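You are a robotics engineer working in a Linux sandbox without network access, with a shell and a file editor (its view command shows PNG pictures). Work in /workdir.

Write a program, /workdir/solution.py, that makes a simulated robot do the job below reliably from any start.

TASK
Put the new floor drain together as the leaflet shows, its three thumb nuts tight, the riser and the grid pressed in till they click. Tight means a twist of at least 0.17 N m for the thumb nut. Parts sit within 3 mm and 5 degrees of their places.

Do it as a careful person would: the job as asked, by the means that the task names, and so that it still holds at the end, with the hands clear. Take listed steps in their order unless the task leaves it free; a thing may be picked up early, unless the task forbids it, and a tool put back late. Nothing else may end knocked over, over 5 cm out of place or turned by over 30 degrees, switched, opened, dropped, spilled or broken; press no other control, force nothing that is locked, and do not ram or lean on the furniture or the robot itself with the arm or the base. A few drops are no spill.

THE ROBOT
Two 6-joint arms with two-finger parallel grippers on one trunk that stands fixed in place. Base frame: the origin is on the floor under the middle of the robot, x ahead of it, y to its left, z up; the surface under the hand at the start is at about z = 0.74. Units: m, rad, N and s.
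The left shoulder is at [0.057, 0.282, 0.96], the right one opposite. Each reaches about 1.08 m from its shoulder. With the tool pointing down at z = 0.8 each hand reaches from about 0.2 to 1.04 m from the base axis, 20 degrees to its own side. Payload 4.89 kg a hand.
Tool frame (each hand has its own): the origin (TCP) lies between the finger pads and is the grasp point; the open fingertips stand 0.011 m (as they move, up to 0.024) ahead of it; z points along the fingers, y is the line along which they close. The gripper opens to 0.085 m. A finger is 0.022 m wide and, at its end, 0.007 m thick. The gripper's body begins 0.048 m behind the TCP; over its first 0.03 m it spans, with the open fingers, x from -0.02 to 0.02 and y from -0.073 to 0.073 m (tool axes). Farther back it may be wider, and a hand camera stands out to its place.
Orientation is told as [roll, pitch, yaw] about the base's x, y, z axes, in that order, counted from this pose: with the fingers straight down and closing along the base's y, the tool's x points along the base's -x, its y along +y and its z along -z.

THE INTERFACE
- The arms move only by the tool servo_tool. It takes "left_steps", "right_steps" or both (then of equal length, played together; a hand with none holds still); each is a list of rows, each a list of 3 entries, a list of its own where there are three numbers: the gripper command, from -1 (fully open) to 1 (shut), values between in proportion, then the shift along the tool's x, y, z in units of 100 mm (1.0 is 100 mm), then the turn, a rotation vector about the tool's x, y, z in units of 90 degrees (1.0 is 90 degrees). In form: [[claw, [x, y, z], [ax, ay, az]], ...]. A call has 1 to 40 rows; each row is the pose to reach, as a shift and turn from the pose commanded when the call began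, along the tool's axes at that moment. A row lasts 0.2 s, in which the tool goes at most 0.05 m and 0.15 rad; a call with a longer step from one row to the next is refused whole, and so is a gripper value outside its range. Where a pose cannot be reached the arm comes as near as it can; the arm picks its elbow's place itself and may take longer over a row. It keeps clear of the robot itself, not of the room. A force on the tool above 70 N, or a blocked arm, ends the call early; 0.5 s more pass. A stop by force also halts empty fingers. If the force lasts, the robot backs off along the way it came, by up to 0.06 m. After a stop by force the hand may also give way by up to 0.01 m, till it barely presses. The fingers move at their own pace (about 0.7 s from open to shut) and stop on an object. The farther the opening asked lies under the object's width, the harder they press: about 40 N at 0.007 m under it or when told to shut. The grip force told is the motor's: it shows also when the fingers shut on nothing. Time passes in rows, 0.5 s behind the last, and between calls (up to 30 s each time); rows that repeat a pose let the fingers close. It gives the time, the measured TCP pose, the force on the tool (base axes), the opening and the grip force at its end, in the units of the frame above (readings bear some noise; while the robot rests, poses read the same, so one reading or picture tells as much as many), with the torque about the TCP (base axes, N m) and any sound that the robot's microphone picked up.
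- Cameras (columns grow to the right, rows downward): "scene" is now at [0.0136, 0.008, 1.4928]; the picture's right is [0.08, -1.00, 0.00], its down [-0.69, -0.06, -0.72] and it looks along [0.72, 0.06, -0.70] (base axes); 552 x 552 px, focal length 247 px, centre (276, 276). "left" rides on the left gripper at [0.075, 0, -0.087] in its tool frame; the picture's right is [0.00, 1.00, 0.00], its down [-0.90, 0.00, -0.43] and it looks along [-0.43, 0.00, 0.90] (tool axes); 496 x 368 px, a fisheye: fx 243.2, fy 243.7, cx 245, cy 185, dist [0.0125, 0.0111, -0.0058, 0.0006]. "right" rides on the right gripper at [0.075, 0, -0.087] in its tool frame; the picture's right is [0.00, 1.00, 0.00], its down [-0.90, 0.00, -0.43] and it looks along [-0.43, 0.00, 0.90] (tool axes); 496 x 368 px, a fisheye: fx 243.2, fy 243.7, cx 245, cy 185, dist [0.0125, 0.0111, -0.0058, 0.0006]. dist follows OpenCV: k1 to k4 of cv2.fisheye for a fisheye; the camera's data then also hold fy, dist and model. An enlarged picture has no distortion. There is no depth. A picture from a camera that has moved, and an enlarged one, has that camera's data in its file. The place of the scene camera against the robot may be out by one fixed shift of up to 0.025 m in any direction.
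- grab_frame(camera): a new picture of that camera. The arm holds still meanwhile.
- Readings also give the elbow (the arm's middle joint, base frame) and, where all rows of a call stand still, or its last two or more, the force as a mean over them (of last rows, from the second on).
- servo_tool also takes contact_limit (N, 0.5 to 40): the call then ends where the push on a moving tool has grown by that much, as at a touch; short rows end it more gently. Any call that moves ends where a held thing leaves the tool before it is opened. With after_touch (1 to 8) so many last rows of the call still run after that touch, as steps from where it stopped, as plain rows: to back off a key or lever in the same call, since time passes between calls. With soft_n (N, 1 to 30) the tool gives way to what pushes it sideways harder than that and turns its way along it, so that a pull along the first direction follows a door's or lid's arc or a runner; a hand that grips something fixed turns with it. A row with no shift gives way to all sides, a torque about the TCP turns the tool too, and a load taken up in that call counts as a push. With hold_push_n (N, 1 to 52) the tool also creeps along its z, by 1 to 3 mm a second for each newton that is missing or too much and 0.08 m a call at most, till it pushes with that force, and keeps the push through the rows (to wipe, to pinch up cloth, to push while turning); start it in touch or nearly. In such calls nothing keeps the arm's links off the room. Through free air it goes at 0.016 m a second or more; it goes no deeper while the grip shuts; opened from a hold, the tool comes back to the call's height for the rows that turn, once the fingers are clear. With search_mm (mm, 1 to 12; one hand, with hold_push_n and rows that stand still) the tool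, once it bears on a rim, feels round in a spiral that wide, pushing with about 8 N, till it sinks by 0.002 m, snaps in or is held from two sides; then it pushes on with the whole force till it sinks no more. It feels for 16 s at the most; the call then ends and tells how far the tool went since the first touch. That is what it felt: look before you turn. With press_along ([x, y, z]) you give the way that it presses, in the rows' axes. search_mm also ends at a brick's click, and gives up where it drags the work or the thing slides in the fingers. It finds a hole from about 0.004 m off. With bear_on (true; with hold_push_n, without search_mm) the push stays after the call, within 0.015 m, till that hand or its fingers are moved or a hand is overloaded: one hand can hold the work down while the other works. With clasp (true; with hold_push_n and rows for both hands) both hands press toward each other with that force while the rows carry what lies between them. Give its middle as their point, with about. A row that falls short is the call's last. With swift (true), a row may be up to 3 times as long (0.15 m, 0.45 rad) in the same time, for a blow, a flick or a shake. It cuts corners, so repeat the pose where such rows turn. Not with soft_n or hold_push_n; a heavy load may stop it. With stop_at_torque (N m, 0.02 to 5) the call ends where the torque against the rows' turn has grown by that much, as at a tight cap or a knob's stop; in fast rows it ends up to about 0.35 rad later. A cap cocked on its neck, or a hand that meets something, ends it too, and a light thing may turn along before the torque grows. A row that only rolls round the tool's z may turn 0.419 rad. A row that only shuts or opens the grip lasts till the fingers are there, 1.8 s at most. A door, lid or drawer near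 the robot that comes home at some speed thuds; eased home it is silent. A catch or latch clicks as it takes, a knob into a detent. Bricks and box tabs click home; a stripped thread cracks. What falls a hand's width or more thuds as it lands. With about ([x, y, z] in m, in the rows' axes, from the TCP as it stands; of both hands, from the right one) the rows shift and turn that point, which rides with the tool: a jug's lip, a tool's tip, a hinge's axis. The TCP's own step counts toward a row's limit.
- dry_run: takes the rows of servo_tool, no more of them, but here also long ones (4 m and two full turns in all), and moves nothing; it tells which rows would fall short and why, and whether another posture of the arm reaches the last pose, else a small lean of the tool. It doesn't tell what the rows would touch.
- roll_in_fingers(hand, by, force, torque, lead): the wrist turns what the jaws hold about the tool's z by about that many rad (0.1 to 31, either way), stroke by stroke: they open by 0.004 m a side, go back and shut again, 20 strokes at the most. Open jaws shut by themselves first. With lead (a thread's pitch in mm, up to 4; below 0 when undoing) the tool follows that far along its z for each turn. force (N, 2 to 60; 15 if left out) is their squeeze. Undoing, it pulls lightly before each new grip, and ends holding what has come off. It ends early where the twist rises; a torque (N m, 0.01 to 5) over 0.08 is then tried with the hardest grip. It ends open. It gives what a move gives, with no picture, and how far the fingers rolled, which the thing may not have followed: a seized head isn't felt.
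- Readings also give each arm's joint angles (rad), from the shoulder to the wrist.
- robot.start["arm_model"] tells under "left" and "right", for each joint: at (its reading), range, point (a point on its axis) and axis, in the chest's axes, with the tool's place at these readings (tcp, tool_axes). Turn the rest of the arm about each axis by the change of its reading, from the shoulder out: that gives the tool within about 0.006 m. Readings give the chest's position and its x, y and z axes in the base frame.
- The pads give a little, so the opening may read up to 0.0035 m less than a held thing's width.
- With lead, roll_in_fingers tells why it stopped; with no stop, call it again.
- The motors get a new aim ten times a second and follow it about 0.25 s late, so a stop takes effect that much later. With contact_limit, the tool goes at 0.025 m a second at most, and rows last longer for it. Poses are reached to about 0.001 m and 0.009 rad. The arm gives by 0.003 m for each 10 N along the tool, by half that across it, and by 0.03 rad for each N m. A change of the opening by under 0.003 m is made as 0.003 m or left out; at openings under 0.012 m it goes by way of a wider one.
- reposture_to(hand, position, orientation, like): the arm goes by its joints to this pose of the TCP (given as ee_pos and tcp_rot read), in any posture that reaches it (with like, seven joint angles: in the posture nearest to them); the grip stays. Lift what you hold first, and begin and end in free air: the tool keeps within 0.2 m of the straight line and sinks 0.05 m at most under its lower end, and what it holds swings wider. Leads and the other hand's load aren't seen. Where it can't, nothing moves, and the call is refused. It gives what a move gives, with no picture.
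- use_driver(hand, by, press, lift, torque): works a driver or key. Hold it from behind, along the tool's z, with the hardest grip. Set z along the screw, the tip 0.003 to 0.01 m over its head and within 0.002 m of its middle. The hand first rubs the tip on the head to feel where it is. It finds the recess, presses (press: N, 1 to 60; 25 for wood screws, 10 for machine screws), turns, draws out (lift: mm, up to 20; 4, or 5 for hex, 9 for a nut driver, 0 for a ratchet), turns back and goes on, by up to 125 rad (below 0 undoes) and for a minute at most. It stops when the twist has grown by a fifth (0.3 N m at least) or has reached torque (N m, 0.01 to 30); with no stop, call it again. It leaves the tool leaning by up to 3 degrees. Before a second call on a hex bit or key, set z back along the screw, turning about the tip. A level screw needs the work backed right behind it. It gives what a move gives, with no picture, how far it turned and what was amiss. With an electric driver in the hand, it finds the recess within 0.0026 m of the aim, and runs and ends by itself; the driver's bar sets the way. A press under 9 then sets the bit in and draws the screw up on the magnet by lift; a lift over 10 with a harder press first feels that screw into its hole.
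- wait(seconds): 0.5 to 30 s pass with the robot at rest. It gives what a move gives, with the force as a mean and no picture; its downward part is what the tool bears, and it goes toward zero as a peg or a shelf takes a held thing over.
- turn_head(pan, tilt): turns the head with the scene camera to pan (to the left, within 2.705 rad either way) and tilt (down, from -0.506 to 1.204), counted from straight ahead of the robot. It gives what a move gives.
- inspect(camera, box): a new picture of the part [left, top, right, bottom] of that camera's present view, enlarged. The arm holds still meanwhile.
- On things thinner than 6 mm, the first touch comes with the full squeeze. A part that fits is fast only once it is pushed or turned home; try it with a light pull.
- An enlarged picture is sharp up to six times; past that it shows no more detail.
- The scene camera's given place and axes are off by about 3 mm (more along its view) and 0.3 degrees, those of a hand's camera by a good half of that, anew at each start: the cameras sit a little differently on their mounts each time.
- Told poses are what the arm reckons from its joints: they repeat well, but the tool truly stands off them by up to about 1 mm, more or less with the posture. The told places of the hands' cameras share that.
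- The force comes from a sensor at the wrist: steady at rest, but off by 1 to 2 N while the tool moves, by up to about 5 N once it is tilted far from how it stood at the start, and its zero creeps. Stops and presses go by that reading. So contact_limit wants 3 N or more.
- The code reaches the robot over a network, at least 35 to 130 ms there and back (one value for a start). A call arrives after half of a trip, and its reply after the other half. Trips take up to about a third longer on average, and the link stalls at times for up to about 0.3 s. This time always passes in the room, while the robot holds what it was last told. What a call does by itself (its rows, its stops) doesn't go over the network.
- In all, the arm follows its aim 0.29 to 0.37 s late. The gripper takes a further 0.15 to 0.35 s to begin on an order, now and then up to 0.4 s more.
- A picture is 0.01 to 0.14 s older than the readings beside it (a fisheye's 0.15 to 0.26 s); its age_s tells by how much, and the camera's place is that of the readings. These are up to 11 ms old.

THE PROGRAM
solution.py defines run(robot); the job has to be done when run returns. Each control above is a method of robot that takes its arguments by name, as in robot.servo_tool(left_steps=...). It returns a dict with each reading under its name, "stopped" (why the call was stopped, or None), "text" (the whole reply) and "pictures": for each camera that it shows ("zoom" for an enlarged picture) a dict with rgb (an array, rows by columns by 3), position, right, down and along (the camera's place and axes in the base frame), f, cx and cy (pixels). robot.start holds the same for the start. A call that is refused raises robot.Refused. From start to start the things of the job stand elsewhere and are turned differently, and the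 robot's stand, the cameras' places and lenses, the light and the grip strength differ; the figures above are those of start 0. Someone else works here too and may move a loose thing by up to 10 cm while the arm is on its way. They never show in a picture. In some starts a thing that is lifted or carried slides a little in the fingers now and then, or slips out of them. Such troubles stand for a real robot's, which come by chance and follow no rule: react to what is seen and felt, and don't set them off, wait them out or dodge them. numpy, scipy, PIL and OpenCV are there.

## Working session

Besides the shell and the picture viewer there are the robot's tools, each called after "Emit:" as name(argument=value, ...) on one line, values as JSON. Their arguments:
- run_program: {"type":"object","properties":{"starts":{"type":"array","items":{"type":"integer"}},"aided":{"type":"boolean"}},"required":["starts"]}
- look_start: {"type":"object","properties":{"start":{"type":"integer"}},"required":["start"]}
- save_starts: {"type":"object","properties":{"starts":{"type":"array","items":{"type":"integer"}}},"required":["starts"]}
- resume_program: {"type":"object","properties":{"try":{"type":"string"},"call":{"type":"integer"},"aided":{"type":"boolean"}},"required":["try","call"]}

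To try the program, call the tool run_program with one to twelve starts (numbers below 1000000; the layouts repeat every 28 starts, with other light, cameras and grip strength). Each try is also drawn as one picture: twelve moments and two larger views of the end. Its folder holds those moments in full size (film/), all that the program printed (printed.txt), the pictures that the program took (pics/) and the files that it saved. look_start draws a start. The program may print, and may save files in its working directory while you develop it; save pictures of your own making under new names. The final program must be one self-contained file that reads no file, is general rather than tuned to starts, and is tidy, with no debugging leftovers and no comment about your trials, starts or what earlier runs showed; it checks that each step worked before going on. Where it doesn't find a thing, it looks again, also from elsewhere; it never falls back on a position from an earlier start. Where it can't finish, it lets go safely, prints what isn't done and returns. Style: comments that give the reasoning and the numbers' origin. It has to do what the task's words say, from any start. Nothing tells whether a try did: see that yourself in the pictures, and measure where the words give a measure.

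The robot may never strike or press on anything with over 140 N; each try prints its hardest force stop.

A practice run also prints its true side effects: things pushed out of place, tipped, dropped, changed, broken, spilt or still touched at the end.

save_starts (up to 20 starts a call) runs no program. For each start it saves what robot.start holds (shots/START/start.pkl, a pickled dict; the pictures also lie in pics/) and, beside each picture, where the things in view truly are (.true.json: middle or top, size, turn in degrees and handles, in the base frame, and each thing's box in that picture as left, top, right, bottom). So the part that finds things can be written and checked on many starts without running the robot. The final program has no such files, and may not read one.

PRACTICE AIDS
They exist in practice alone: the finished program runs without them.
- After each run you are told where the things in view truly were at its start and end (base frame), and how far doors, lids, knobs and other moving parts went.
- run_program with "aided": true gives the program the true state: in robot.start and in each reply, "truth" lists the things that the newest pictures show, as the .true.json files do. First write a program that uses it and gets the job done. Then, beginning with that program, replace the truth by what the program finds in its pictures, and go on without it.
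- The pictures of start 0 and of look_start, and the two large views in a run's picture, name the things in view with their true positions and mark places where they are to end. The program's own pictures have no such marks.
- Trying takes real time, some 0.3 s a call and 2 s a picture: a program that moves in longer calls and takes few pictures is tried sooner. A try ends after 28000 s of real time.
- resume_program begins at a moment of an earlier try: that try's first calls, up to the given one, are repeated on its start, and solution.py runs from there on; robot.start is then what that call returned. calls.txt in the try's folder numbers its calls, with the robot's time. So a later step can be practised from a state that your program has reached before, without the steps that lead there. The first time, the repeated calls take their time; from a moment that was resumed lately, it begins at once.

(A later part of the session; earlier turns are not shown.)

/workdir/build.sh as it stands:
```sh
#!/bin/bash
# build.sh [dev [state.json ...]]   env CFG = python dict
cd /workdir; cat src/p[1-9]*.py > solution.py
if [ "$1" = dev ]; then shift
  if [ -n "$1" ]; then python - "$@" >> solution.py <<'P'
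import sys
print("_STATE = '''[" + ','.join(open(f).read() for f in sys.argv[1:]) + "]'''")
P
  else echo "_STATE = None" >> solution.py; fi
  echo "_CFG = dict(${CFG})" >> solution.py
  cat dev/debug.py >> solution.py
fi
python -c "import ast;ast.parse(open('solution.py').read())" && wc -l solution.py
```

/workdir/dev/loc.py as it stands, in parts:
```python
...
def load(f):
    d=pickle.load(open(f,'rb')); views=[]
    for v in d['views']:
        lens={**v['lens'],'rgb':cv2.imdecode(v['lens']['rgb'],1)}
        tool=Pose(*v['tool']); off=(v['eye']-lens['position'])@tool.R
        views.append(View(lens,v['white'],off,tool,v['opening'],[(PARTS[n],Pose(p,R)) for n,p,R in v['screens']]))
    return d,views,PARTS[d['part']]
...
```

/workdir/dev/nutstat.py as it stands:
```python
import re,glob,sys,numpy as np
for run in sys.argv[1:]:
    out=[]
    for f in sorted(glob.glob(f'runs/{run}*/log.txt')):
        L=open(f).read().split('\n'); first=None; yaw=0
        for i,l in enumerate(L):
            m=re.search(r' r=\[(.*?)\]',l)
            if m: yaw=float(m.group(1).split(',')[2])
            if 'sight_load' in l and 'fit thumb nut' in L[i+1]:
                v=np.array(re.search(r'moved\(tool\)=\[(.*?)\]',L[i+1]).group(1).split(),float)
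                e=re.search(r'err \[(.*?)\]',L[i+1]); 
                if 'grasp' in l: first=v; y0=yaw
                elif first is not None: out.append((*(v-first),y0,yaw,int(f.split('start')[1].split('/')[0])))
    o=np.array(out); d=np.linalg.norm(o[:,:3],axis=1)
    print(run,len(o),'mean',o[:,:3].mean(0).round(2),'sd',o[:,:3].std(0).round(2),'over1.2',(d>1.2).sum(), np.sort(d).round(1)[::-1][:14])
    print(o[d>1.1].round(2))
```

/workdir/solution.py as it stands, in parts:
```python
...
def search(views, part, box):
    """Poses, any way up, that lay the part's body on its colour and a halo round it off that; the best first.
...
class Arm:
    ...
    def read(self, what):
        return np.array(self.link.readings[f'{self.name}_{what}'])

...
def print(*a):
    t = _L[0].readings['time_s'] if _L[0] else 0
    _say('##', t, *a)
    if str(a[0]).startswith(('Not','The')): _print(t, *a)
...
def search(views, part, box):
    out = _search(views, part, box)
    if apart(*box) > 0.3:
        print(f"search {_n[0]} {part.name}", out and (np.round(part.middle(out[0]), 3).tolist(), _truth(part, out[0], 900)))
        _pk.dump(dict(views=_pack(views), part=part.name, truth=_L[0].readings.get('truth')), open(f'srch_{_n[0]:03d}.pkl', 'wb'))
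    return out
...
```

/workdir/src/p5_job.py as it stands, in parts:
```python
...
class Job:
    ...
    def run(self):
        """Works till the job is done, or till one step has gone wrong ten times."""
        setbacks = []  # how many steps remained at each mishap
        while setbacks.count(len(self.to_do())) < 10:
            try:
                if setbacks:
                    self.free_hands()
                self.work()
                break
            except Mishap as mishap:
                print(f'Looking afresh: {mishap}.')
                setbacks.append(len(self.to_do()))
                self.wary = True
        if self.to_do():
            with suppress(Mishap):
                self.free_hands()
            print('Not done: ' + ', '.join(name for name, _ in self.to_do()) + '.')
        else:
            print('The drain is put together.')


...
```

```bash
cd /workdir && python dev/nutstat.py 054; for s in 253 257 259 262 263 264 265 266 267 268 269 270; do echo "== $s: setdowns $(grep -h '>> .* set_down' runs/054_start$s/log.txt | wc -l) settle $(grep -c 'push_down<settle' runs/054_start$s/log.txt)"; grep -h "Looking afresh\|tight, at" runs/054_start$s/log.txt | sed -e 's/A thumb nut is tight, at//; s/Looking afresh//' | tr '\n' ' ' | cut -c1-400; echo; done; W=130 ./sm 054_start268 | sed -n 1,40p
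```

```text
054 37 mean [ 0.07 -0.01  0.  ] sd [0.59 0.36 0.  ] over1.2 2 [2.1 1.8 1.1 0.9 0.9 0.8 0.8 0.7 0.7 0.7 0.7 0.6 0.6 0.6]
[[-1.10e+00 -2.00e-01  0.00e+00  2.88e+00 -3.14e+00  2.65e+02]
 [ 2.10e+00  3.00e-01  0.00e+00  1.83e+00  2.30e+00  2.68e+02]
 [ 1.40e+00 -1.10e+00  0.00e+00  1.83e+00  2.30e+00  2.70e+02]]
== 253: setdowns 2 settle 0
## 456.6  0.27 N m. ## 524.9  0.27 N m. ## 605.4  0.31 N m. 

== 257: setdowns 0 settle 0
## 416.1  0.35 N m. ## 494.8  0.31 N m. ## 566.3  0.30 N m. ## 707.3 : the fingers missed the grid. 

== 259: setdowns 1 settle 0
## 452.7  0.28 N m. ## 523.5  0.28 N m. ## 594.7  0.28 N m. 

== 262: setdowns 1 settle 0
## 471.7  0.26 N m. ## 545.9  0.30 N m. ## 618.7  0.27 N m. 

== 263: setdowns 0 settle 0
## 422.1  0.33 N m. ## 491.4  0.27 N m. ## 567.3  0.29 N m. ## 582.1 : the riser is not where it was. 

== 264: setdowns 1 settle 0
## 161.8 : the seal slipped out of the fingers. ## 300.9 : the thumb nut slipped out of the fingers. ## 504.6  0.29 N m. ## 595.0  0.30 N m. ## 664.7  0.32 N m. 

== 265: setdowns 1 settle 0
## 433.0  0.31 N m. ## 505.6  0.30 N m. ## 572.5  0.26 N m. 

== 266: setdowns 2 settle 0
## 453.7  0.29 N m. ## 524.0  0.28 N m. ## 595.0  0.27 N m. 

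== 267: setdowns 0 settle 0
## 410.4  0.27 N m. ## 495.7  0.28 N m. ## 564.7  0.26 N m. 

== 268: setdowns 5 settle 0
## 268.4 : the thumb nut slipped out of the fingers. ## 573.3 : the thumb nut slipped out of the fingers. ## 722.7  0.26 N m. ## 793.9  0.31 N m. ## 864.2  0.28 N m. 

== 269: setdowns 1 settle 0
## 133.9 : the seal slipped out of the fingers. ## 412.1 : the fingers missed the thumb nut. ## 572.2  0.26 N m. ## 643.8  0.31 N m. ## 722.7  0.28 N m. 

== 270: setdowns 1 settle 0
## 77.8 : the fingers met something on their way to the trap cup. ## 535.0  0.29 N m. ## 610.1  0.30 N m. ## 682.9  0.30 N m. 


65 outlet 0 -90.0  plan l0 0.0/0.0
109 d55 cup q=0.84 [0.757,0.039,0.767] tilt=0.0 err [0.5 0.2 1.2] tilt 0  plan r0 0.0/0.0
156 d84 seal q=0.79 [0.758,0.040,0.799] tilt=0.0 err [0.6 0.6 1.2] tilt 0  plan l0 0.0/0.0  plan r0 0.0/0.0
246 d146 ring q=0.85 [0.757,0.041,0.806] tilt=0.0 err [0.3 0.2 -0.6] tilt 1  plan r0 0.0/0.0
304 d177 nut q=0.82 [0.652,0.148,0.748] tilt=180.0 err [0. 0.5 0.5] tilt 180
321 d184 nut q=0.86 [0.652,0.148,0.748] tilt=180.0 err [0.2 0.3 0.5] tilt 180  plan l0 0.0/0.0  plan l0 0.3/2.8
406 d229 nut q=0.56 [0.696,0.189,0.751] tilt=52.1 err [0. 0.1 0.6] tilt 52  plan r0 0.0/0.9
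458 d250 nut q=0.87 [0.711,0.185,0.748] tilt=0.0 err [0.3 -0.1 0.5] tilt 0  plan l0 0.0/0.0  plan l0 0.0/0.0  plan r0 0.1/0.1  plan r0 0.0/0.0
608 d344 nut q=0.87 [0.698,-0.072,0.748] tilt=0.0 err [-0. -0.1 0.5] tilt 0  plan l0 0.0/0.0
722 A nut is tight,at 0.26 N m.
793 A nut is tight,at 0.31 N m.
864 A nut is tight,at 0.28 N m.  plan r0 0.0/0.0
920 d485 riser q=0.66 [0.759,0.042,0.800] tilt=0.0 err [0.6 -0.5 -0.2] tilt 0
946 The riser has clicked in.  plan l0 0.2/0.2
985 d520 sieve q=0.63 [0.760,0.042,0.820] tilt=0.0 err [-0.2 0.2 0.7] tilt 0  plan r0 0.0/0.0
1001 bars 66.5 err [-0.2 -0.4 -0.3] tilt 0
1019 bars 81.5 err [-0.2 0.5 0.1] tilt 0
1027 The grid has clicked in.
1034 The drain is put together.
```

```bash
cd /workdir && ./build.sh && awk 'length>120' solution.py; grep -n -A34 "def align(" solution.py; grep -n -i "start [0-9]\|trial\|earlier run\|debug\|TODO\|open(\|imwrite\|truth\|print(" solution.py; python - <<'P'
import ast,re
s=open('/workdir/solution.py').read(); t=ast.parse(s)
names=set()
for n in ast.walk(t):
    if isinstance(n,(ast.FunctionDef,ast.ClassDef)): names.add(n.name)
    if isinstance(n,ast.Import): names|={a.asname or a.name for a in n.names}
    if isinstance(n,ast.ImportFrom): names|={a.asname or a.name for a in n.names}
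for n in t.body:
    if isinstance(n,ast.Assign): names|={x.id for tg in n.targets for x in ast.walk(tg) if isinstance(x,ast.Name)}
print('used once:',[n for n in names if len(re.findall(r'\b'+n+r'\b',s))<2])
P
```

```text
1858 solution.py
483:    def align(self, part, pose):
484-        """The pose, turned the right way round if that matters for the part."""
485-        return self.align_holes(pose) if part is RING else self.align_bars(pose) if part is GRID else pose
486-
487-    def outlet_edges(self, pot, covering):
488-        """How sharp an edge there is (0 to 1) at each point in sight of the outlet's outline; shadows have none."""
489-        points, out, _ = outline(OUTLET, pot * OUTLET_PLACE, self.eye)
490-        camera = Camera(self.lens, self.place, self.tool, self.opening, covering)
491-        shown = camera.shows(points + 0.002 * out) & camera.shows(points - 0.002 * out)
492-        light = self.sample(self.light, points[:, None] + np.linspace(-0.004, 0.004, 17)[:, None] * out[:, None])[shown]
493-        sharp = 2 * (light[:, 3:-1] - light[:, 1:-3]) - (light[:, 4:] - light[:, :-4])
494-        return np.minimum(np.abs(sharp).max(1) / 0.25, 1)
495-
496-
497-def fit(views, part, pose, spread, search=0.008):
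498-    """Moves the pose till the part's outline lies on its edges; returns it and the share that does."""
499-    prior, moved = 1 / np.array(spread) ** 2, np.zeros(6)
500-    for narrowing in (1, 1, 0.5, 0.25, 0.12, 0):  # the search closes in, down to four pixels
501-        rows, hidden = zip(*(view.edges(part, pose, search * narrowing) for view in views))
502-        rows, hidden = np.vstack(rows), sum(hidden)
503-        if len(rows) < max(12, 0.25 * hidden):
504-            return pose, 0.0
505-        slope, (found, trust, width, pixel) = rows[:, :6], rows[:, 6:].T
506-        step = np.zeros(6)
507-        for share in (1, 0.5, 0.3, 0.2, 0.15, 0.15):  # edges that disagree with the rest lose their weight
508-            scale = np.maximum(share * width, pixel)
509-            weight = trust / (1 + ((found - slope @ step) / scale) ** 2) ** 2 / (3 * scale) ** 2
510-            weighted = slope.T * weight
511-            step = np.linalg.solve(weighted @ slope + np.diag(prior), weighted @ found - prior * moved)
512-        moved += step
513-        pose = Pose(pose.p + step[:3], turn(step[3:]) @ pose.R)
514-    if part in (POT, SEAL) and not all(view.is_grey(part, pose) for view in views):
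515-        return pose, 0.0
516-    # An edge agrees within a pixel and a half. Hidden points count a little against the fit, as they prove nothing.
517-    agree = np.sum(trust * (np.abs(found - slope @ step) < np.maximum(1.5 * pixel, 0.0005)))
1627:        print(f'The {part.name} has clicked in.')
1765:        print(f'A thumb nut is tight, at {torque:.2f} N m.')
1846:                print(f'Looking afresh: {mishap}.')
1852:            print('Not done: ' + ', '.join(name for name, _ in self.to_do()) + '.')
1854:            print('The drain is put together.')
used once: ['__mul__', '__call__', '__add__']
```

Emit:
run_program(starts=[20,21,22,23,24,25,26,27,1001,2010,3033,4047])

```text
start 20: the program ran to its end; ended at 865 s after 434 calls; force stops 0; side effects: none; picture: runs/055_start20/film.png
truly, at the start (base frame, m): drain pot middle [0.817, -0.107, 0.777], turned -99.0 degrees; trap cup middle [0.833, 0.062, 0.762], turned -124.0 degrees; flange seal middle [0.948, -0.309, 0.754], turned -70.0 degrees; clamp ring middle [0.848, 0.212, 0.756], turned -94.0 degrees; hair sieve middle [0.965, 0.06, 0.754], turned 105.0 degrees; thumb nut middle [0.713, 0.12, 0.748], turned -140.0 degrees; thumb nut middle [0.657, 0.061, 0.748], turned -103.0 degrees; thumb nut middle [0.708, 0.014, 0.748], turned -20.0 degrees; drain riser middle [0.7, -0.328, 0.782], turned 93.0 degrees; drain grid middle [0.835, -0.541, 0.748], turned 16.0 degrees
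truly, at the end (base frame, m): drain pot middle [0.801, -0.108, 0.777], turned -104.0 degrees; trap cup middle [0.791, -0.104, 0.766], turned -128.0 degrees; clamp ring middle [0.791, -0.105, 0.805], turned -104.0 degrees; hair sieve middle [0.79, -0.105, 0.82], turned 91.0 degrees; thumb nut middle [0.835, -0.059, 0.817], turned -46.0 degrees; thumb nut middle [0.729, -0.089, 0.817], turned 44.0 degrees; thumb nut middle [0.808, -0.167, 0.817], turned 96.0 degrees; drain riser middle [0.791, -0.105, 0.8], turned 165.0 degrees; drain grid middle [0.791, -0.105, 0.846], turned 76.0 degrees; ring rest middle [0.848, 0.212, 0.746], turned -94.0 degrees
Looking afresh: the seal slipped out of the fingers.
Looking afresh: the thumb nut is not where it was.
Looking afresh: the thumb nut is not where it was last seen.
A thumb nut is tight, at 0.26 N m.
A thumb nut is tight, at 0.26 N m.
A thumb nut is tight, at 0.34 N m.
The riser has clicked in.
The grid has clicked in.
The drain is put together.

start 21: the program ran to its end; ended at 758 s after 379 calls; force stops 0; side effects: none; picture: runs/055_start21/film.png
truly, at the start (base frame, m): drain pot middle [0.787, -0.066, 0.777], turned 20.0 degrees; trap cup middle [0.977, -0.06, 0.762], turned -94.0 degrees; flange seal middle [0.947, -0.274, 0.754], turned -117.0 degrees; clamp ring middle [0.82, 0.255, 0.756], turned -83.0 degrees; hair sieve middle [0.981, 0.096, 0.754], turned -144.0 degrees; thumb nut middle [0.638, -0.137, 0.748], turned -136.0 degrees; thumb nut middle [0.863, 0.141, 0.748], turned 172.0 degrees; thumb nut middle [0.771, -0.213, 0.748], turned 33.0 degrees; drain riser middle [0.709, -0.335, 0.782], turned 179.0 degrees; drain grid middle [0.82, -0.497, 0.748], turned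 28.0 degrees; ring rest middle [0.82, 0.255, 0.746], turned -83.0 degrees
truly, at the end (base frame, m): drain pot middle [0.791, -0.067, 0.777], turned 16.0 degrees; trap cup middle [0.795, -0.078, 0.766], turned -98.0 degrees; flange seal middle [0.795, -0.078, 0.798], turned -121.0 degrees; clamp ring middle [0.794, -0.078, 0.805], turned -103.0 degrees; hair sieve middle [0.795, -0.079, 0.82], turned -158.0 degrees; thumb nut middle [0.732, -0.063, 0.817], turned -41.0 degrees; thumb nut middle [0.839, -0.032, 0.817], turned -56.0 degrees; thumb nut middle [0.812, -0.14, 0.817], turned -144.0 degrees; drain riser middle [0.794, -0.078, 0.8], turned -104.0 degrees; drain grid middle [0.794, -0.078, 0.846], turned 16.0 degrees; ring rest middle [0.82, 0.255, 0.746], turned -83.0 degrees
A thumb nut is tight, at 0.27 N m.
A thumb nut is tight, at 0.29 N m.
A thumb nut is tight, at 0.27 N m.
The riser has clicked in.
The grid has clicked in.
The drain is put together.

start 22: the program ran to its end; ended at 824 s after 417 calls; force stops 0; side effects: none; picture: runs/055_start22/film.png
truly, at the start (base frame, m): drain pot middle [0.868, 0.08, 0.777], turned -179.0 degrees; trap cup middle [0.834, 0.247, 0.762], turned -21.0 degrees; flange seal middle [0.875, -0.131, 0.754], turned -99.0 degrees; clamp ring middle [0.769, 0.427, 0.756], turned -83.0 degrees; hair sieve middle [0.984, 0.333, 0.754], turned -11.0 degrees; thumb nut middle [0.745, 0.011, 0.748], turned -126.0 degrees; thumb nut middle [0.737, -0.055, 0.748], turned 93.0 degrees; thumb nut middle [0.707, 0.117, 0.748], turned 88.0 degrees; drain riser middle [0.674, -0.336, 0.782], turned 36.0 degrees; drain grid middle [0.863, -0.329, 0.748], turned -43.0 degrees; seal rest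 middle [0.875, -0.131, 0.746], turned -99.0 degrees
truly, at the end (base frame, m): drain pot middle [0.808, 0.071, 0.777], turned 44.0 degrees; trap cup middle [0.816, 0.063, 0.766], turned 177.0 degrees; clamp ring middle [0.816, 0.063, 0.805], turned 163.0 degrees; hair sieve middle [0.816, 0.064, 0.82], turned -29.0 degrees; thumb nut middle [0.834, 0.125, 0.817], turned -57.0 degrees; thumb nut middle [0.753, 0.048, 0.817], turned 109.0 degrees; thumb nut middle [0.86, 0.017, 0.817], turned -138.0 degrees; drain riser middle [0.815, 0.063, 0.8], turned 49.0 degrees; drain grid middle [0.815, 0.063, 0.846], turned -47.0 degrees; ring rest middle [0.769, 0.428, 0.746], turned -83.0 degrees
A thumb nut is tight, at 0.26 N m.
A thumb nut is tight, at 0.26 N m.
A thumb nut is tight, at 0.28 N m.
The riser has clicked in.
The grid has clicked in.
The drain is put together.

start 23: the program ran to its end; ended at 1161 s after 588 calls; force stops 0; side effects: none; picture: runs/055_start23/film.png
truly, at the start (base frame, m): drain pot middle [0.809, -0.059, 0.777], turned -91.0 degrees; trap cup middle [0.654, 0.049, 0.762], turned -166.0 degrees; flange seal middle [0.811, -0.237, 0.754], turned -83.0 degrees; clamp ring middle [0.804, 0.115, 0.756], turned -88.0 degrees; hair sieve middle [0.946, 0.143, 0.754], turned -169.0 degrees; thumb nut middle [0.667, -0.152, 0.748], turned -86.0 degrees; thumb nut middle [0.666, -0.037, 0.748], turned -144.0 degrees; thumb nut middle [0.934, -0.124, 0.748], turned -99.0 degrees; drain riser middle [0.714, -0.402, 0.782], turned 77.0 degrees; drain grid middle [0.977, -0.445, 0.748], turned 108.0 degrees; ring rest middle [0.804, 0.115, 0.746], turned -88.0 degrees; seal rest middle [0.811, -0.237, 0.746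], turned -83.0 degrees
truly, at the end (base frame, m): drain pot middle [0.81, -0.055, 0.777], turned -97.0 degrees; trap cup middle [0.799, -0.053, 0.766], turned 130.0 degrees; clamp ring middle [0.799, -0.053, 0.805], turned -98.0 degrees; hair sieve middle [0.799, -0.053, 0.82], turned -176.0 degrees; thumb nut middle [0.824, -0.112, 0.817], turned 24.0 degrees; thumb nut middle [0.735, -0.046, 0.817], turned 99.0 degrees; thumb nut middle [0.837, -0.002, 0.817], turned -6.0 degrees; drain riser middle [0.799, -0.053, 0.8], turned 70.0 degrees; drain grid middle [0.799, -0.053, 0.846], turned 173.0 degrees; seal rest middle [0.81, -0.24, 0.746], turned -82.0 degrees
Looking afresh: the thumb nut slipped out of the fingers.
Looking afresh: the thumb nut is not where it was.
Looking afresh: the thumb nut is not where it was last seen.
Looking afresh: the thumb nut slipped out of the fingers.
Looking afresh: the fingers missed the thumb nut.
Looking afresh: the thumb nut is not where it was last seen.
Looking afresh: the thumb nut is not where it was last seen.
Looking afresh: the thumb nut slipped out of the fingers.
A thumb nut is tight, at 0.31 N m.
A thumb nut is tight, at 0.32 N m.
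A thumb nut is tight, at 0.33 N m.
The riser has clicked in.
The grid has clicked in.
The drain is put together.

start 24: the program ran to its end; ended at 830 s after 431 calls; force stops 2, the hardest at 104 N; side effects: none; picture: runs/055_start24/film.png
truly, at the start (base frame, m): drain pot middle [0.843, 0.099, 0.777], turned 90.0 degrees; trap cup middle [0.976, 0.162, 0.762], turned -94.0 degrees; flange seal middle [0.863, -0.123, 0.754], turned -64.0 degrees; clamp ring middle [0.705, 0.358, 0.756], turned -121.0 degrees; hair sieve middle [1.016, 0.323, 0.754], turned 84.0 degrees; thumb nut middle [0.719, 0.067, 0.748], turned 47.0 degrees; thumb nut middle [0.614, 0.007, 0.748], turned 150.0 degrees; thumb nut middle [0.709, -0.008, 0.748], turned -72.0 degrees; drain riser middle [0.673, -0.201, 0.782], turned 40.0 degrees; drain grid middle [0.831, -0.311, 0.748], turned -140.0 degrees; ring rest middle [0.705, 0.358, 0.746], turned -121.0 degrees; seal rest middle [0.863, -0.123, 0.746], turned -64.0 degrees
truly, at the end (base frame, m): drain pot middle [0.762, 0.143, 0.777], turned 5.0 degrees; trap cup middle [0.763, 0.131, 0.766], turned 106.0 degrees; clamp ring middle [0.763, 0.132, 0.805], turned 124.0 degrees; hair sieve middle [0.762, 0.132, 0.82], turned 68.0 degrees; thumb nut middle [0.705, 0.159, 0.817], turned 135.0 degrees; thumb nut middle [0.815, 0.168, 0.817], turned -54.0 degrees; thumb nut middle [0.768, 0.068, 0.817], turned 11.0 degrees; drain riser middle [0.763, 0.132, 0.8], turned -4.0 degrees; drain grid middle [0.763, 0.132, 0.846], turned -85.0 degrees; ring rest middle [0.71, 0.365, 0.746], turned -113.0 degrees
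Looking afresh: the left hand was stopped: stopped in row 1 (left hand): the force on the tool passed its limit at 104 N (the readings are from after the stop); the commanded pose is now the measured one.
A thumb nut is tight, at 0.29 N m.
A thumb nut is tight, at 0.29 N m.
A thumb nut is tight, at 0.26 N m.
The riser has clicked in.
The grid has clicked in.
The drain is put together.

start 25: the program ran to its end; ended at 788 s after 374 calls; force stops 0; side effects: none; picture: runs/055_start25/film.png
truly, at the start (base frame, m): drain pot middle [0.768, 0.058, 0.777], turned 82.0 degrees; trap cup middle [0.935, 0.135, 0.762], turned 147.0 degrees; flange seal middle [0.91, -0.199, 0.754], turned -87.0 degrees; clamp ring middle [0.748, 0.243, 0.756], turned -89.0 degrees; hair sieve middle [0.918, 0.255, 0.754], turned 144.0 degrees; thumb nut middle [0.713, -0.121, 0.748], turned -92.0 degrees; thumb nut middle [0.62, -0.091, 0.748], turned 109.0 degrees; thumb nut middle [0.636, 0.182, 0.748], turned 52.0 degrees; drain riser middle [0.683, -0.324, 0.782], turned -164.0 degrees; drain grid middle [0.794, -0.474, 0.748], turned -28.0 degrees; ring rest middle [0.748, 0.243, 0.746], turned -89.0 degrees
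truly, at the end (base frame, m): drain pot middle [0.776, 0.06, 0.777], turned 82.0 degrees; trap cup middle [0.787, 0.058, 0.766], turned 48.0 degrees; flange seal middle [0.787, 0.058, 0.798], turned -66.0 degrees; clamp ring middle [0.787, 0.058, 0.805], turned -159.0 degrees; hair sieve middle [0.786, 0.058, 0.82], turned 126.0 degrees; thumb nut middle [0.747, 0.008, 0.817], turned 18.0 degrees; thumb nut middle [0.85, 0.049, 0.817], turned -86.0 degrees; thumb nut middle [0.763, 0.118, 0.817], turned -165.0 degrees; drain riser middle [0.787, 0.058, 0.8], turned -133.0 degrees; drain grid middle [0.787, 0.058, 0.846], turned -8.0 degrees; ring rest middle [0.748, 0.243, 0.746], turned -89.0 degrees
A thumb nut is tight, at 0.28 N m.
A thumb nut is tight, at 0.26 N m.
A thumb nut is tight, at 0.26 N m.
The riser has clicked in.
The grid has clicked in.
The drain is put together.

start 26: the program ran to its end; ended at 797 s after 398 calls; force stops 0; side effects: none; picture: runs/055_start26/film.png
truly, at the start (base frame, m): drain pot middle [0.776, 0.059, 0.777], turned 3.0 degrees; trap cup middle [0.836, 0.255, 0.762], turned 0.0 degrees; flange seal middle [0.877, -0.134, 0.754], turned -117.0 degrees; clamp ring middle [0.696, 0.275, 0.756], turned -86.0 degrees; hair sieve middle [0.955, 0.082, 0.754], turned -95.0 degrees; thumb nut middle [0.582, 0.245, 0.748], turned -75.0 degrees; thumb nut middle [0.922, 0.185, 0.748], turned -113.0 degrees; thumb nut middle [0.64, 0.013, 0.748], turned 81.0 degrees; drain riser middle [0.67, -0.17, 0.782], turned -60.0 degrees; drain grid middle [0.96, -0.332, 0.748], turned -4.0 degrees; ring rest middle [0.696, 0.275, 0.746], turned -86.0 degrees
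truly, at the end (base frame, m): drain pot middle [0.771, 0.07, 0.777], turned -11.0 degrees; trap cup middle [0.77, 0.059, 0.766], turned -42.0 degrees; clamp ring middle [0.769, 0.059, 0.805], turned -132.0 degrees; hair sieve middle [0.77, 0.059, 0.82], turned -86.0 degrees; thumb nut middle [0.721, 0.101, 0.817], turned 24.0 degrees; thumb nut middle [0.83, 0.08, 0.817], turned 9.0 degrees; thumb nut middle [0.757, -0.004, 0.817], turned -98.0 degrees; drain riser middle [0.769, 0.059, 0.8], turned -20.0 degrees; drain grid middle [0.769, 0.059, 0.846], turned -12.0 degrees; ring rest middle [0.696, 0.275, 0.746], turned -86.0 degrees
Looking afresh: the fingers missed the thumb nut.
A thumb nut is tight, at 0.27 N m.
A thumb nut is tight, at 0.30 N m.
A thumb nut is tight, at 0.28 N m.
The riser has clicked in.
The grid has clicked in.
The drain is put together.

start 27: the program ran to its end; ended at 700 s after 355 calls; force stops 0; side effects: none; picture: runs/055_start27/film.png
truly, at the start (base frame, m): drain pot middle [0.803, 0.015, 0.777], turned -104.0 degrees; trap cup middle [0.646, 0.078, 0.762], turned -12.0 degrees; flange seal middle [0.848, -0.257, 0.754], turned -113.0 degrees; clamp ring middle [0.712, 0.315, 0.756], turned -73.0 degrees; hair sieve middle [0.91, 0.259, 0.754], turned -156.0 degrees; thumb nut middle [0.785, 0.183, 0.748], turned -134.0 degrees; thumb nut middle [0.818, -0.146, 0.748], turned 124.0 degrees; thumb nut middle [0.656, -0.062, 0.748], turned 165.0 degrees; drain riser middle [0.661, -0.249, 0.782], turned 88.0 degrees; drain grid middle [0.7, -0.426, 0.748], turned 97.0 degrees; ring rest middle [0.712, 0.315, 0.746], turned -73.0 degrees; seal rest middle [0.848, -0.257, 0.746], turned -113.0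 degrees
truly, at the end (base frame, m): drain pot middle [0.808, 0.011, 0.777], turned -114.0 degrees; trap cup middle [0.798, 0.016, 0.766], turned -27.0 degrees; flange seal middle [0.798, 0.015, 0.798], turned -67.0 degrees; clamp ring middle [0.797, 0.016, 0.805], turned -113.0 degrees; hair sieve middle [0.798, 0.016, 0.82], turned 179.0 degrees; thumb nut middle [0.849, 0.054, 0.817], turned -36.0 degrees; thumb nut middle [0.804, -0.048, 0.817], turned -76.0 degrees; thumb nut middle [0.739, 0.042, 0.817], turned -53.0 degrees; drain riser middle [0.797, 0.016, 0.8], turned 143.0 degrees; drain grid middle [0.797, 0.016, 0.846], turned 156.0 degrees; ring rest middle [0.712, 0.315, 0.746], turned -73.0 degrees; seal rest middle [0.849, -0.258, 0.746], turned -113.0 degrees
A thumb nut is tight, at 0.28 N m.
A thumb nut is tight, at 0.29 N m.
A thumb nut is tight, at 0.27 N m.
The riser has clicked in.
The grid has clicked in.
The drain is put together.

start 1001: the program ran to its end; ended at 804 s after 409 calls; force stops 0; side effects: none; picture: runs/055_start1001/film.png
truly, at the start (base frame, m): drain pot middle [0.787, -0.066, 0.777], turned 20.0 degrees; trap cup middle [0.977, -0.06, 0.762], turned -94.0 degrees; flange seal middle [0.947, -0.274, 0.754], turned -117.0 degrees; clamp ring middle [0.82, 0.255, 0.756], turned -83.0 degrees; hair sieve middle [0.981, 0.096, 0.754], turned -144.0 degrees; thumb nut middle [0.638, -0.137, 0.748], turned -136.0 degrees; thumb nut middle [0.863, 0.141, 0.748], turned 172.0 degrees; thumb nut middle [0.771, -0.213, 0.748], turned 33.0 degrees; drain riser middle [0.709, -0.335, 0.782], turned 179.0 degrees; drain grid middle [0.82, -0.497, 0.748], turned 28.0 degrees; ring rest middle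 [0.82, 0.255, 0.746], turned -83.0 degrees; seal rest middle [0.947, -0.274, 0.746], turned -117.0 degrees
truly, at the end (base frame, m): drain pot middle [0.792, -0.066, 0.777], turned 17.0 degrees; trap cup middle [0.795, -0.077, 0.766], turned -157.0 degrees; clamp ring middle [0.795, -0.077, 0.805], turned -103.0 degrees; hair sieve middle [0.796, -0.076, 0.82], turned -157.0 degrees; thumb nut middle [0.733, -0.062, 0.817], turned -32.0 degrees; thumb nut middle [0.839, -0.03, 0.817], turned -66.0 degrees; thumb nut middle [0.813, -0.138, 0.817], turned -138.0 degrees; drain riser middle [0.795, -0.077, 0.8], turned 156.0 degrees; drain grid middle [0.795, -0.077, 0.846], turned 16.0 degrees; ring rest middle [0.82, 0.255, 0.746], turned -83.0 degrees
Looking afresh: the thumb nut is not where it was.
Looking afresh: the thumb nut is not where it was last seen.
A thumb nut is tight, at 0.26 N m.
A thumb nut is tight, at 0.28 N m.
A thumb nut is tight, at 0.30 N m.
The riser has clicked in.
The grid has clicked in.
The drain is put together.

start 2010: the program ran to its end; ended at 873 s after 466 calls; force stops 0; side effects: none; picture: runs/055_start2010/film.png
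truly, at the start (base frame, m): drain pot middle [0.868, 0.08, 0.777], turned -179.0 degrees; trap cup middle [0.834, 0.247, 0.762], turned -21.0 degrees; flange seal middle [0.875, -0.131, 0.754], turned -99.0 degrees; clamp ring middle [0.769, 0.427, 0.756], turned -83.0 degrees; hair sieve middle [0.984, 0.333, 0.754], turned -11.0 degrees; thumb nut middle [0.745, 0.011, 0.748], turned -126.0 degrees; thumb nut middle [0.737, -0.055, 0.748], turned 93.0 degrees; thumb nut middle [0.707, 0.117, 0.748], turned 88.0 degrees; drain riser middle [0.674, -0.336, 0.782], turned 36.0 degrees; drain grid middle [0.863, -0.329, 0.748], turned -43.0 degrees; ring rest middle [0.769, 0.427, 0.746], turned -83.0 degrees
truly, at the end (base frame, m): drain pot middle [0.814, 0.055, 0.777], turned 163.0 degrees; trap cup middle [0.817, 0.065, 0.766], turned -66.0 degrees; clamp ring middle [0.817, 0.065, 0.805], turned -77.0 degrees; hair sieve middle [0.817, 0.066, 0.82], turned -30.0 degrees; thumb nut middle [0.755, 0.051, 0.817], turned 66.0 degrees; thumb nut middle [0.861, 0.019, 0.817], turned 174.0 degrees; thumb nut middle [0.835, 0.127, 0.817], turned 22.0 degrees; drain riser middle [0.817, 0.065, 0.8], turned 48.0 degrees; drain grid middle [0.817, 0.065, 0.846], turned -17.0 degrees; ring rest middle [0.769, 0.427, 0.746], turned -83.0 degrees
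Looking afresh: the clamp ring slipped out of the fingers.
A thumb nut is tight, at 0.27 N m.
A thumb nut is tight, at 0.30 N m.
A thumb nut is tight, at 0.28 N m.
The riser has clicked in.
The grid has clicked in.
The drain is put together.

start 3033: the program ran to its end; ended at 743 s after 386 calls; force stops 0; side effects: none; picture: runs/055_start3033/film.png
truly, at the start (base frame, m): drain pot middle [0.764, 0.026, 0.777], turned -175.0 degrees; trap cup middle [0.914, 0.086, 0.762], turned 9.0 degrees; flange seal middle [0.858, -0.255, 0.754], turned -110.0 degrees; clamp ring middle [0.674, 0.28, 0.756], turned -82.0 degrees; hair sieve middle [0.945, 0.234, 0.754], turned -63.0 degrees; thumb nut middle [0.639, 0.127, 0.748], turned 162.0 degrees; thumb nut middle [0.651, -0.118, 0.748], turned 101.0 degrees; thumb nut middle [0.708, -0.121, 0.748], turned 8.0 degrees; drain riser middle [0.702, -0.212, 0.782], turned -1.0 degrees; drain grid middle [0.75, -0.474, 0.748], turned 67.0 degrees; ring rest middle [0.674, 0.28, 0.746], turned -82.0 degrees; seal rest middle [0.858, -0.255, 0.746], turned -110.0 degrees
truly, at the end (base frame, m): drain pot middle [0.768, 0.021, 0.777], turned 178.0 degrees; trap cup middle [0.769, 0.032, 0.766], turned 12.0 degrees; flange seal middle [0.768, 0.031, 0.798], turned -91.0 degrees; clamp ring middle [0.768, 0.032, 0.805], turned -61.0 degrees; hair sieve middle [0.769, 0.032, 0.82], turned -85.0 degrees; thumb nut middle [0.771, 0.096, 0.817], turned -99.0 degrees; thumb nut middle [0.823, -0.002, 0.817], turned 159.0 degrees; thumb nut middle [0.712, 0.002, 0.817], turned 167.0 degrees; drain riser middle [0.768, 0.032, 0.8], turned 10.0 degrees; drain grid middle [0.768, 0.032, 0.846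], turned 88.0 degrees; ring rest middle [0.674, 0.28, 0.746], turned -82.0 degrees; seal rest middle [0.858, -0.256, 0.746], turned -110.0 degrees
A thumb nut is tight, at 0.26 N m.
A thumb nut is tight, at 0.31 N m.
A thumb nut is tight, at 0.28 N m.
The riser has clicked in.
The grid has clicked in.
The drain is put together.

start 4047: the program ran to its end; ended at 797 s after 424 calls; force stops 0; side effects: none; picture: runs/055_start4047/film.png
truly, at the start (base frame, m): drain pot middle [0.675, -0.074, 0.777], turned -1.0 degrees; trap cup middle [0.627, 0.34, 0.762], turned -82.0 degrees; flange seal middle [0.755, -0.246, 0.754], turned -87.0 degrees; clamp ring middle [0.751, 0.291, 0.756], turned -88.0 degrees; hair sieve middle [0.961, 0.189, 0.754], turned 177.0 degrees; thumb nut middle [0.705, 0.135, 0.748], turned 146.0 degrees; thumb nut middle [0.769, 0.146, 0.748], turned 121.0 degrees; drain riser middle [0.844, -0.03, 0.782], turned -148.0 degrees; drain grid middle [0.718, -0.48, 0.748], turned 52.0 degrees; ring rest middle [0.751, 0.291, 0.746], turned -88.0 degrees; seal rest middle [0.755, -0.246, 0.746], turned -87.0 degrees
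truly, at the end (base frame, m): drain pot middle [0.681, -0.075, 0.777], turned -10.0 degrees; trap cup middle [0.679, -0.086, 0.766], turned -122.0 degrees; clamp ring middle [0.679, -0.086, 0.805], turned -130.0 degrees; hair sieve middle [0.679, -0.086, 0.82], turned 167.0 degrees; thumb nut middle [0.668, -0.149, 0.817], turned -116.0 degrees; thumb nut middle [0.63, -0.045, 0.817], turned -150.0 degrees; thumb nut middle [0.739, -0.064, 0.817], turned 74.0 degrees; drain riser middle [0.679, -0.086, 0.8], turned -127.0 degrees; drain grid middle [0.679, -0.086, 0.846], turned 81.0 degrees; ring rest middle [0.751, 0.291, 0.746], turned -88.0 degrees; seal rest middle [0.756, -0.246, 0.746], turned -87.0 degrees
Looking afresh: the fingers missed the thumb nut.
A thumb nut is tight, at 0.29 N m.
A thumb nut is tight, at 0.33 N m.
A thumb nut is tight, at 0.31 N m.
The riser has clicked in.
The grid has clicked in.
The drain is put together.
```

```bash
cd /workdir && ls runs/055_start24 runs/055_start24/film; cat runs/055_start24/printed.txt | cut -c1-200; ls runs/055_start24/pics | tr '\n' ' ' | cut -c1-2500; sed -n 1,3p runs/055_start24/calls.txt; grep -n -i "stop\|force" runs/055_start24/calls.txt | head
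```

```text
runs/055_start24:
calls.txt
film
film.png
pics
printed.txt
solution.py

runs/055_start24/film:
00_0s.png
01_36s.png
02_81s.png
03_107s.png
04_139s.png
05_196s.png
06_248s.png
07_345s.png
08_432s.png
09_539s.png
10_748s.png
11_830s.png
Looking afresh: the left hand was stopped: stopped in row 1 (left hand): the force on the tool passed its limit at 104 N (the readings are from after the stop); the commanded pose is now the measured 
A thumb nut is tight, at 0.29 N m.
A thumb nut is tight, at 0.29 N m.
A thumb nut is tight, at 0.26 N m.
The riser has clicked in.
The grid has clicked in.
The drain is put together.
000_left.json 000_left.png 000_right.json 000_right.png 000_scene.json 000_scene.png 003_left.json 003_left.png 005_left.json 005_left.png 007_right.json 007_right.png 009_right.json 009_right.png 013_zoom.json 013_zoom.png 016_zoom.json 016_zoom.png 018_zoom.json 018_zoom.png 022_zoom.json 022_zoom.png 025_zoom.json 025_zoom.png 027_zoom.json 027_zoom.png 031_zoom.json 031_zoom.png 034_zoom.json 034_zoom.png 036_zoom.json 036_zoom.png 039_zoom.json 039_zoom.png 051_zoom.json 051_zoom.png 053_zoom.json 053_zoom.png 067_zoom.json 067_zoom.png 071_zoom.json 071_zoom.png 073_zoom.json 073_zoom.png 076_zoom.json 076_zoom.png 088_zoom.json 088_zoom.png 089_zoom.json 089_zoom.png 098_zoom.json 098_zoom.png 102_zoom.json 102_zoom.png 104_zoom.json 104_zoom.png 107_zoom.json 107_zoom.png 110_zoom.json 110_zoom.png 119_zoom.json 119_zoom.png 120_zoom.json 120_zoom.png 130_zoom.json 130_zoom.png 133_zoom.json 133_zoom.png 136_zoom.json 136_zoom.png 138_zoom.json 138_zoom.png 141_zoom.json 141_zoom.png 149_zoom.json 149_zoom.png 150_zoom.json 150_zoom.png 158_zoom.json 158_zoom.png 162_zoom.json 162_zoom.png 164_zoom.json 164_zoom.png 166_zoom.json 166_zoom.png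 171_zoom.json 171_zoom.png 181_zoom.json 181_zoom.png 182_zoom.json 182_zoom.png 196_zoom.json 196_zoom.png 197_zoom.json 197_zoom.png 199_zoom.json 199_zoom.png 204_zoom.json 204_zoom.png 210_zoom.json 210_zoom.png 211_zoom.json 211_zoom.png 230_left.json 230_left.png 232_left.json 232_left.png 233_right.json 233_right.png 235_right.json 235_right.png 238_zoom.json 238_zoom.png 241_zoom.json 241_zoom.png 244_zoom.json 244_zoom.png 246_zoom.json 246_zoom.png 248_zoom.json 248_zoom.png 250_zoom.json 250_zoom.png 252_zoom.json 252_zoom.png 254_zoom.json 254_zoom.png 264_zoom.json 264_zoom.png 266_zoom.json 266_zoom.png 271_zoom.json 271_zoom.png 283_zoom.json 283_zoom.png 284_zoom.json 284_zoom.png 297_zoom.json 297_zoom.png 298_zoom.json 298_zoom.png 302_zoom.json 302_zoom.png 308_zoom.json 308_zoom.png 332_zoom.json 332_zoom.png 338_zoom.json 338_zoom.png 366_zoom.json 366_zoom.png 372_zoom.json 372_zoom.png 395_zoom.json 395_zoom.png 405_zoom.json 405_zoom.png 406_zoom.json 406_zoom.png 415_zoom.json 415_zoom.png 418_zoom.json 418_zoom.png 420_zoom.json 420_zoom.png 422_zoom.json 422_zoom.png 424_zoom.json 424_zoom.png 432_zoom.json 432_zoom.png 443_zoom.json 443_zoom.png 444_zoom.json 444_zoom.png 451_zoom.json 451_zoom.png 454_zoom.json 454_zoom.png 456_zoom.json 456_zoom.png 459_zoom.json 459_zoom.png 462_
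1 1.7 s servo_tool
2 3.6 s servo_tool
3 3.7 s grab_frame
```

View /workdir/runs/055_start24/film.png

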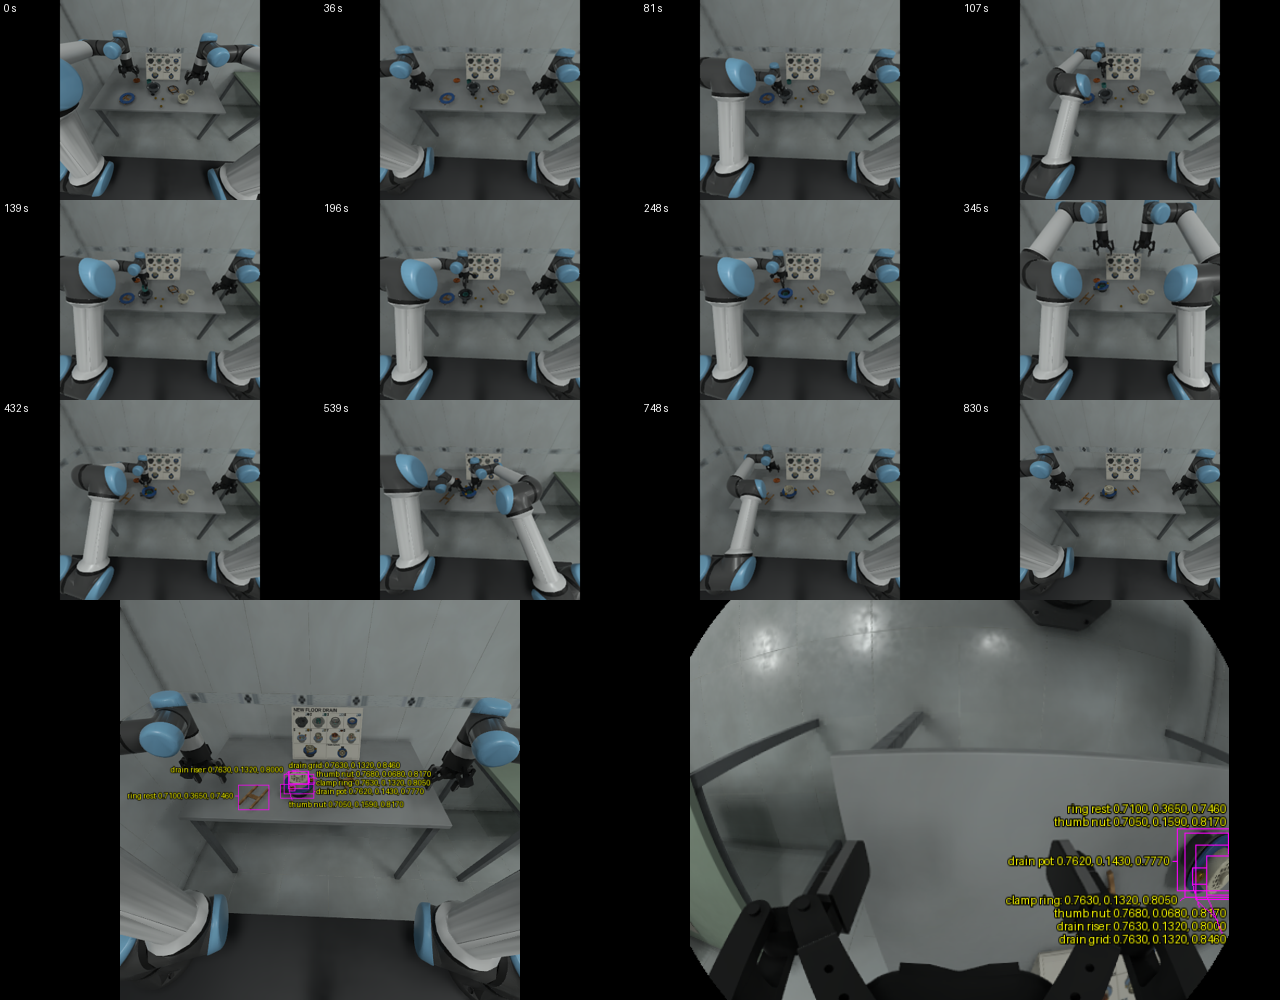

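```bash
cd /workdir && sed -n 196,232p runs/055_start24/calls.txt | tr '\n' ';'; python - <<'P'
import cv2,numpy as np,json
ims=[]
for n in ('196_zoom','197_zoom','199_zoom','204_zoom','210_zoom','211_zoom','238_zoom','246_zoom'):
    im=cv2.resize(cv2.imread(f'/workdir/runs/055_start24/pics/{n}.png'),(300,300)); im=(255*(im/255.)**0.7).astype(np.uint8)
    cv2.putText(im,n,(4,20),0,0.7,(0,255,255),2); ims.append(im)
    print(n,np.round(json.load(open(f'/workdir/runs/055_start24/pics/{n}.json'))['position'],3))
cv2.imwrite('/workdir/dev/m.png',np.vstack([np.hstack(ims[:4]),np.hstack(ims[4:])]))
P
```

```text
196 345.3 s grab_frame;197 346.6 s servo_tool;198 346.6 s grab_frame;199 346.7 s grab_frame;200 348.9 s servo_tool;201 349.0 s grab_frame;202 352.4 s servo_tool;203 355.9 s servo_tool;204 356.0 s inspect;205 361.1 s servo_tool;206 362.8 s servo_tool;207 362.9 s inspect;208 366.4 s servo_tool;209 366.4 s inspect;210 372.8 s servo_tool;211 372.9 s inspect;212 376.6 s servo_tool;213 376.6 s inspect;214 380.3 s servo_tool;215 380.3 s inspect;216 384.1 s servo_tool;217 384.1 s inspect;218 385.5 s servo_tool;219 385.5 s inspect;220 387.2 s servo_tool;221 388.7 s servo_tool;222 390.6 s servo_tool;223 392.8 s servo_tool;224 397.0 s servo_tool;225 398.3 s servo_tool;226 399.4 s servo_tool;227 400.9 s servo_tool;228 400.9 s inspect;229 406.9 s servo_tool;230 406.9 s inspect;231 408.7 s servo_tool;232 410.6 s servo_tool;196_zoom [0.643 0.184 0.998]
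197_zoom [0.643 0.184 0.998]
199_zoom [ 0.746 -0.075  0.954]
204_zoom [ 0.745 -0.074  0.857]
210_zoom [0.805 0.202 0.962]
211_zoom [0.805 0.202 0.962]
238_zoom [0.861 0.067 1.051]
246_zoom [0.885 0.314 0.998]
```

View /workdir/dev/m.png

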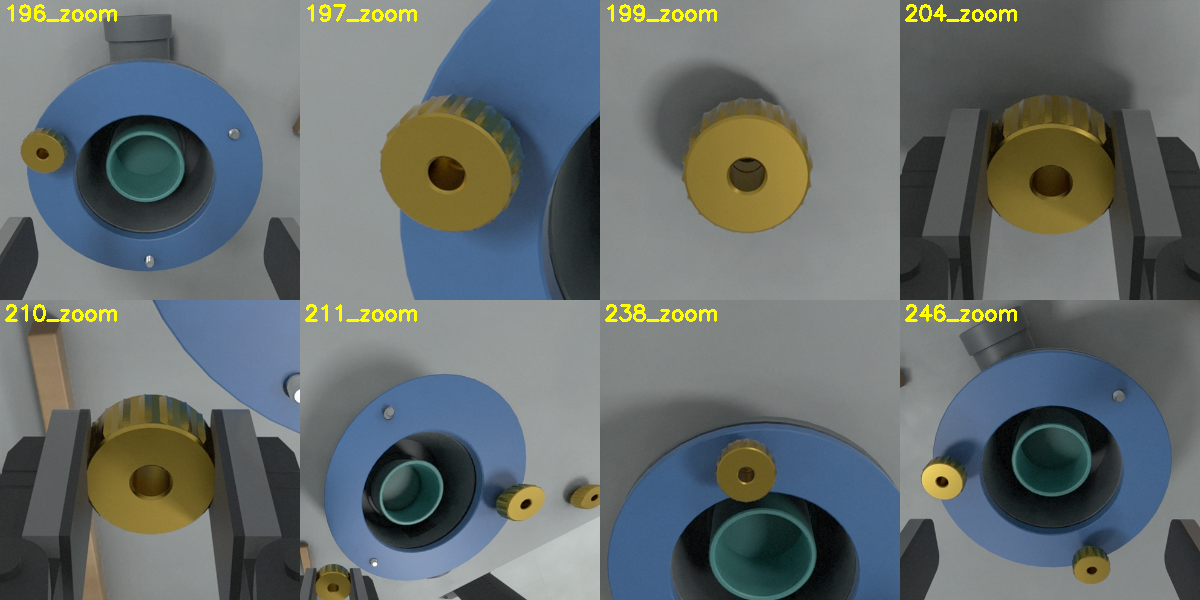

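```bash
cd /workdir && cp solution.py dev/final_055.py && cp -r src src_bak6 && CFG="until='start a thumb'" ./build.sh dev; sed -n 170,195p runs/055_start24/calls.txt | tr '\n' ';'; python - <<'P'
import re,glob,numpy as np
out=[]
for f in glob.glob('runs/05[124]*/log.txt')+glob.glob('runs/04[28]*/log.txt'):
    L=open(f).read().split('\n'); idle=None; seq=[]
    for i,l in enumerate(L):
        m=re.search(r'F=\[(.*?)\]',l)
        if not m: continue
        fz=float(m.group(1).split(',')[2])
        if ' lower<bring<start_nut' in l and 'contact_limit' not in l: idle=fz; seq=[]; out.append((f[5:17],seq))
        if ' catch_thread<lower' in l: seq.append(round(idle-fz,1))
first=np.array([s[0] for _,s in out if s]); print(len(first),np.sort(first)[:25])
print([o for o in out if len(o[1])!=2 or o[1][0]<1.3])
P
```

```text
2040 solution.py
170 310.3 s servo_tool;171 311.8 s servo_tool;172 311.9 s inspect;173 313.0 s servo_tool;174 314.7 s servo_tool;175 315.7 s servo_tool;176 317.0 s servo_tool;177 318.7 s servo_tool;178 318.8 s inspect;179 318.9 s inspect;180 320.3 s servo_tool;181 321.8 s servo_tool;182 323.0 s servo_tool;183 323.9 s servo_tool;184 327.2 s servo_tool;185 328.1 s servo_tool;186 329.1 s servo_tool;187 330.4 s servo_tool;188 331.3 s servo_tool;189 332.5 s servo_tool;190 333.6 s servo_tool;191 334.9 s servo_tool;192 336.2 s servo_tool;193 338.9 s servo_tool;194 341.6 s servo_tool;195 345.2 s servo_tool;140 [1.  1.3 1.3 1.5 1.5 1.6 1.7 1.7 1.8 1.8 1.9 2.  2.  2.  2.1 2.1 2.1 2.1
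 2.1 2.2 2.2 2.2 2.2 2.2 2.2]
[('054_start253', [1.0, 2.6, -0.5])]
```

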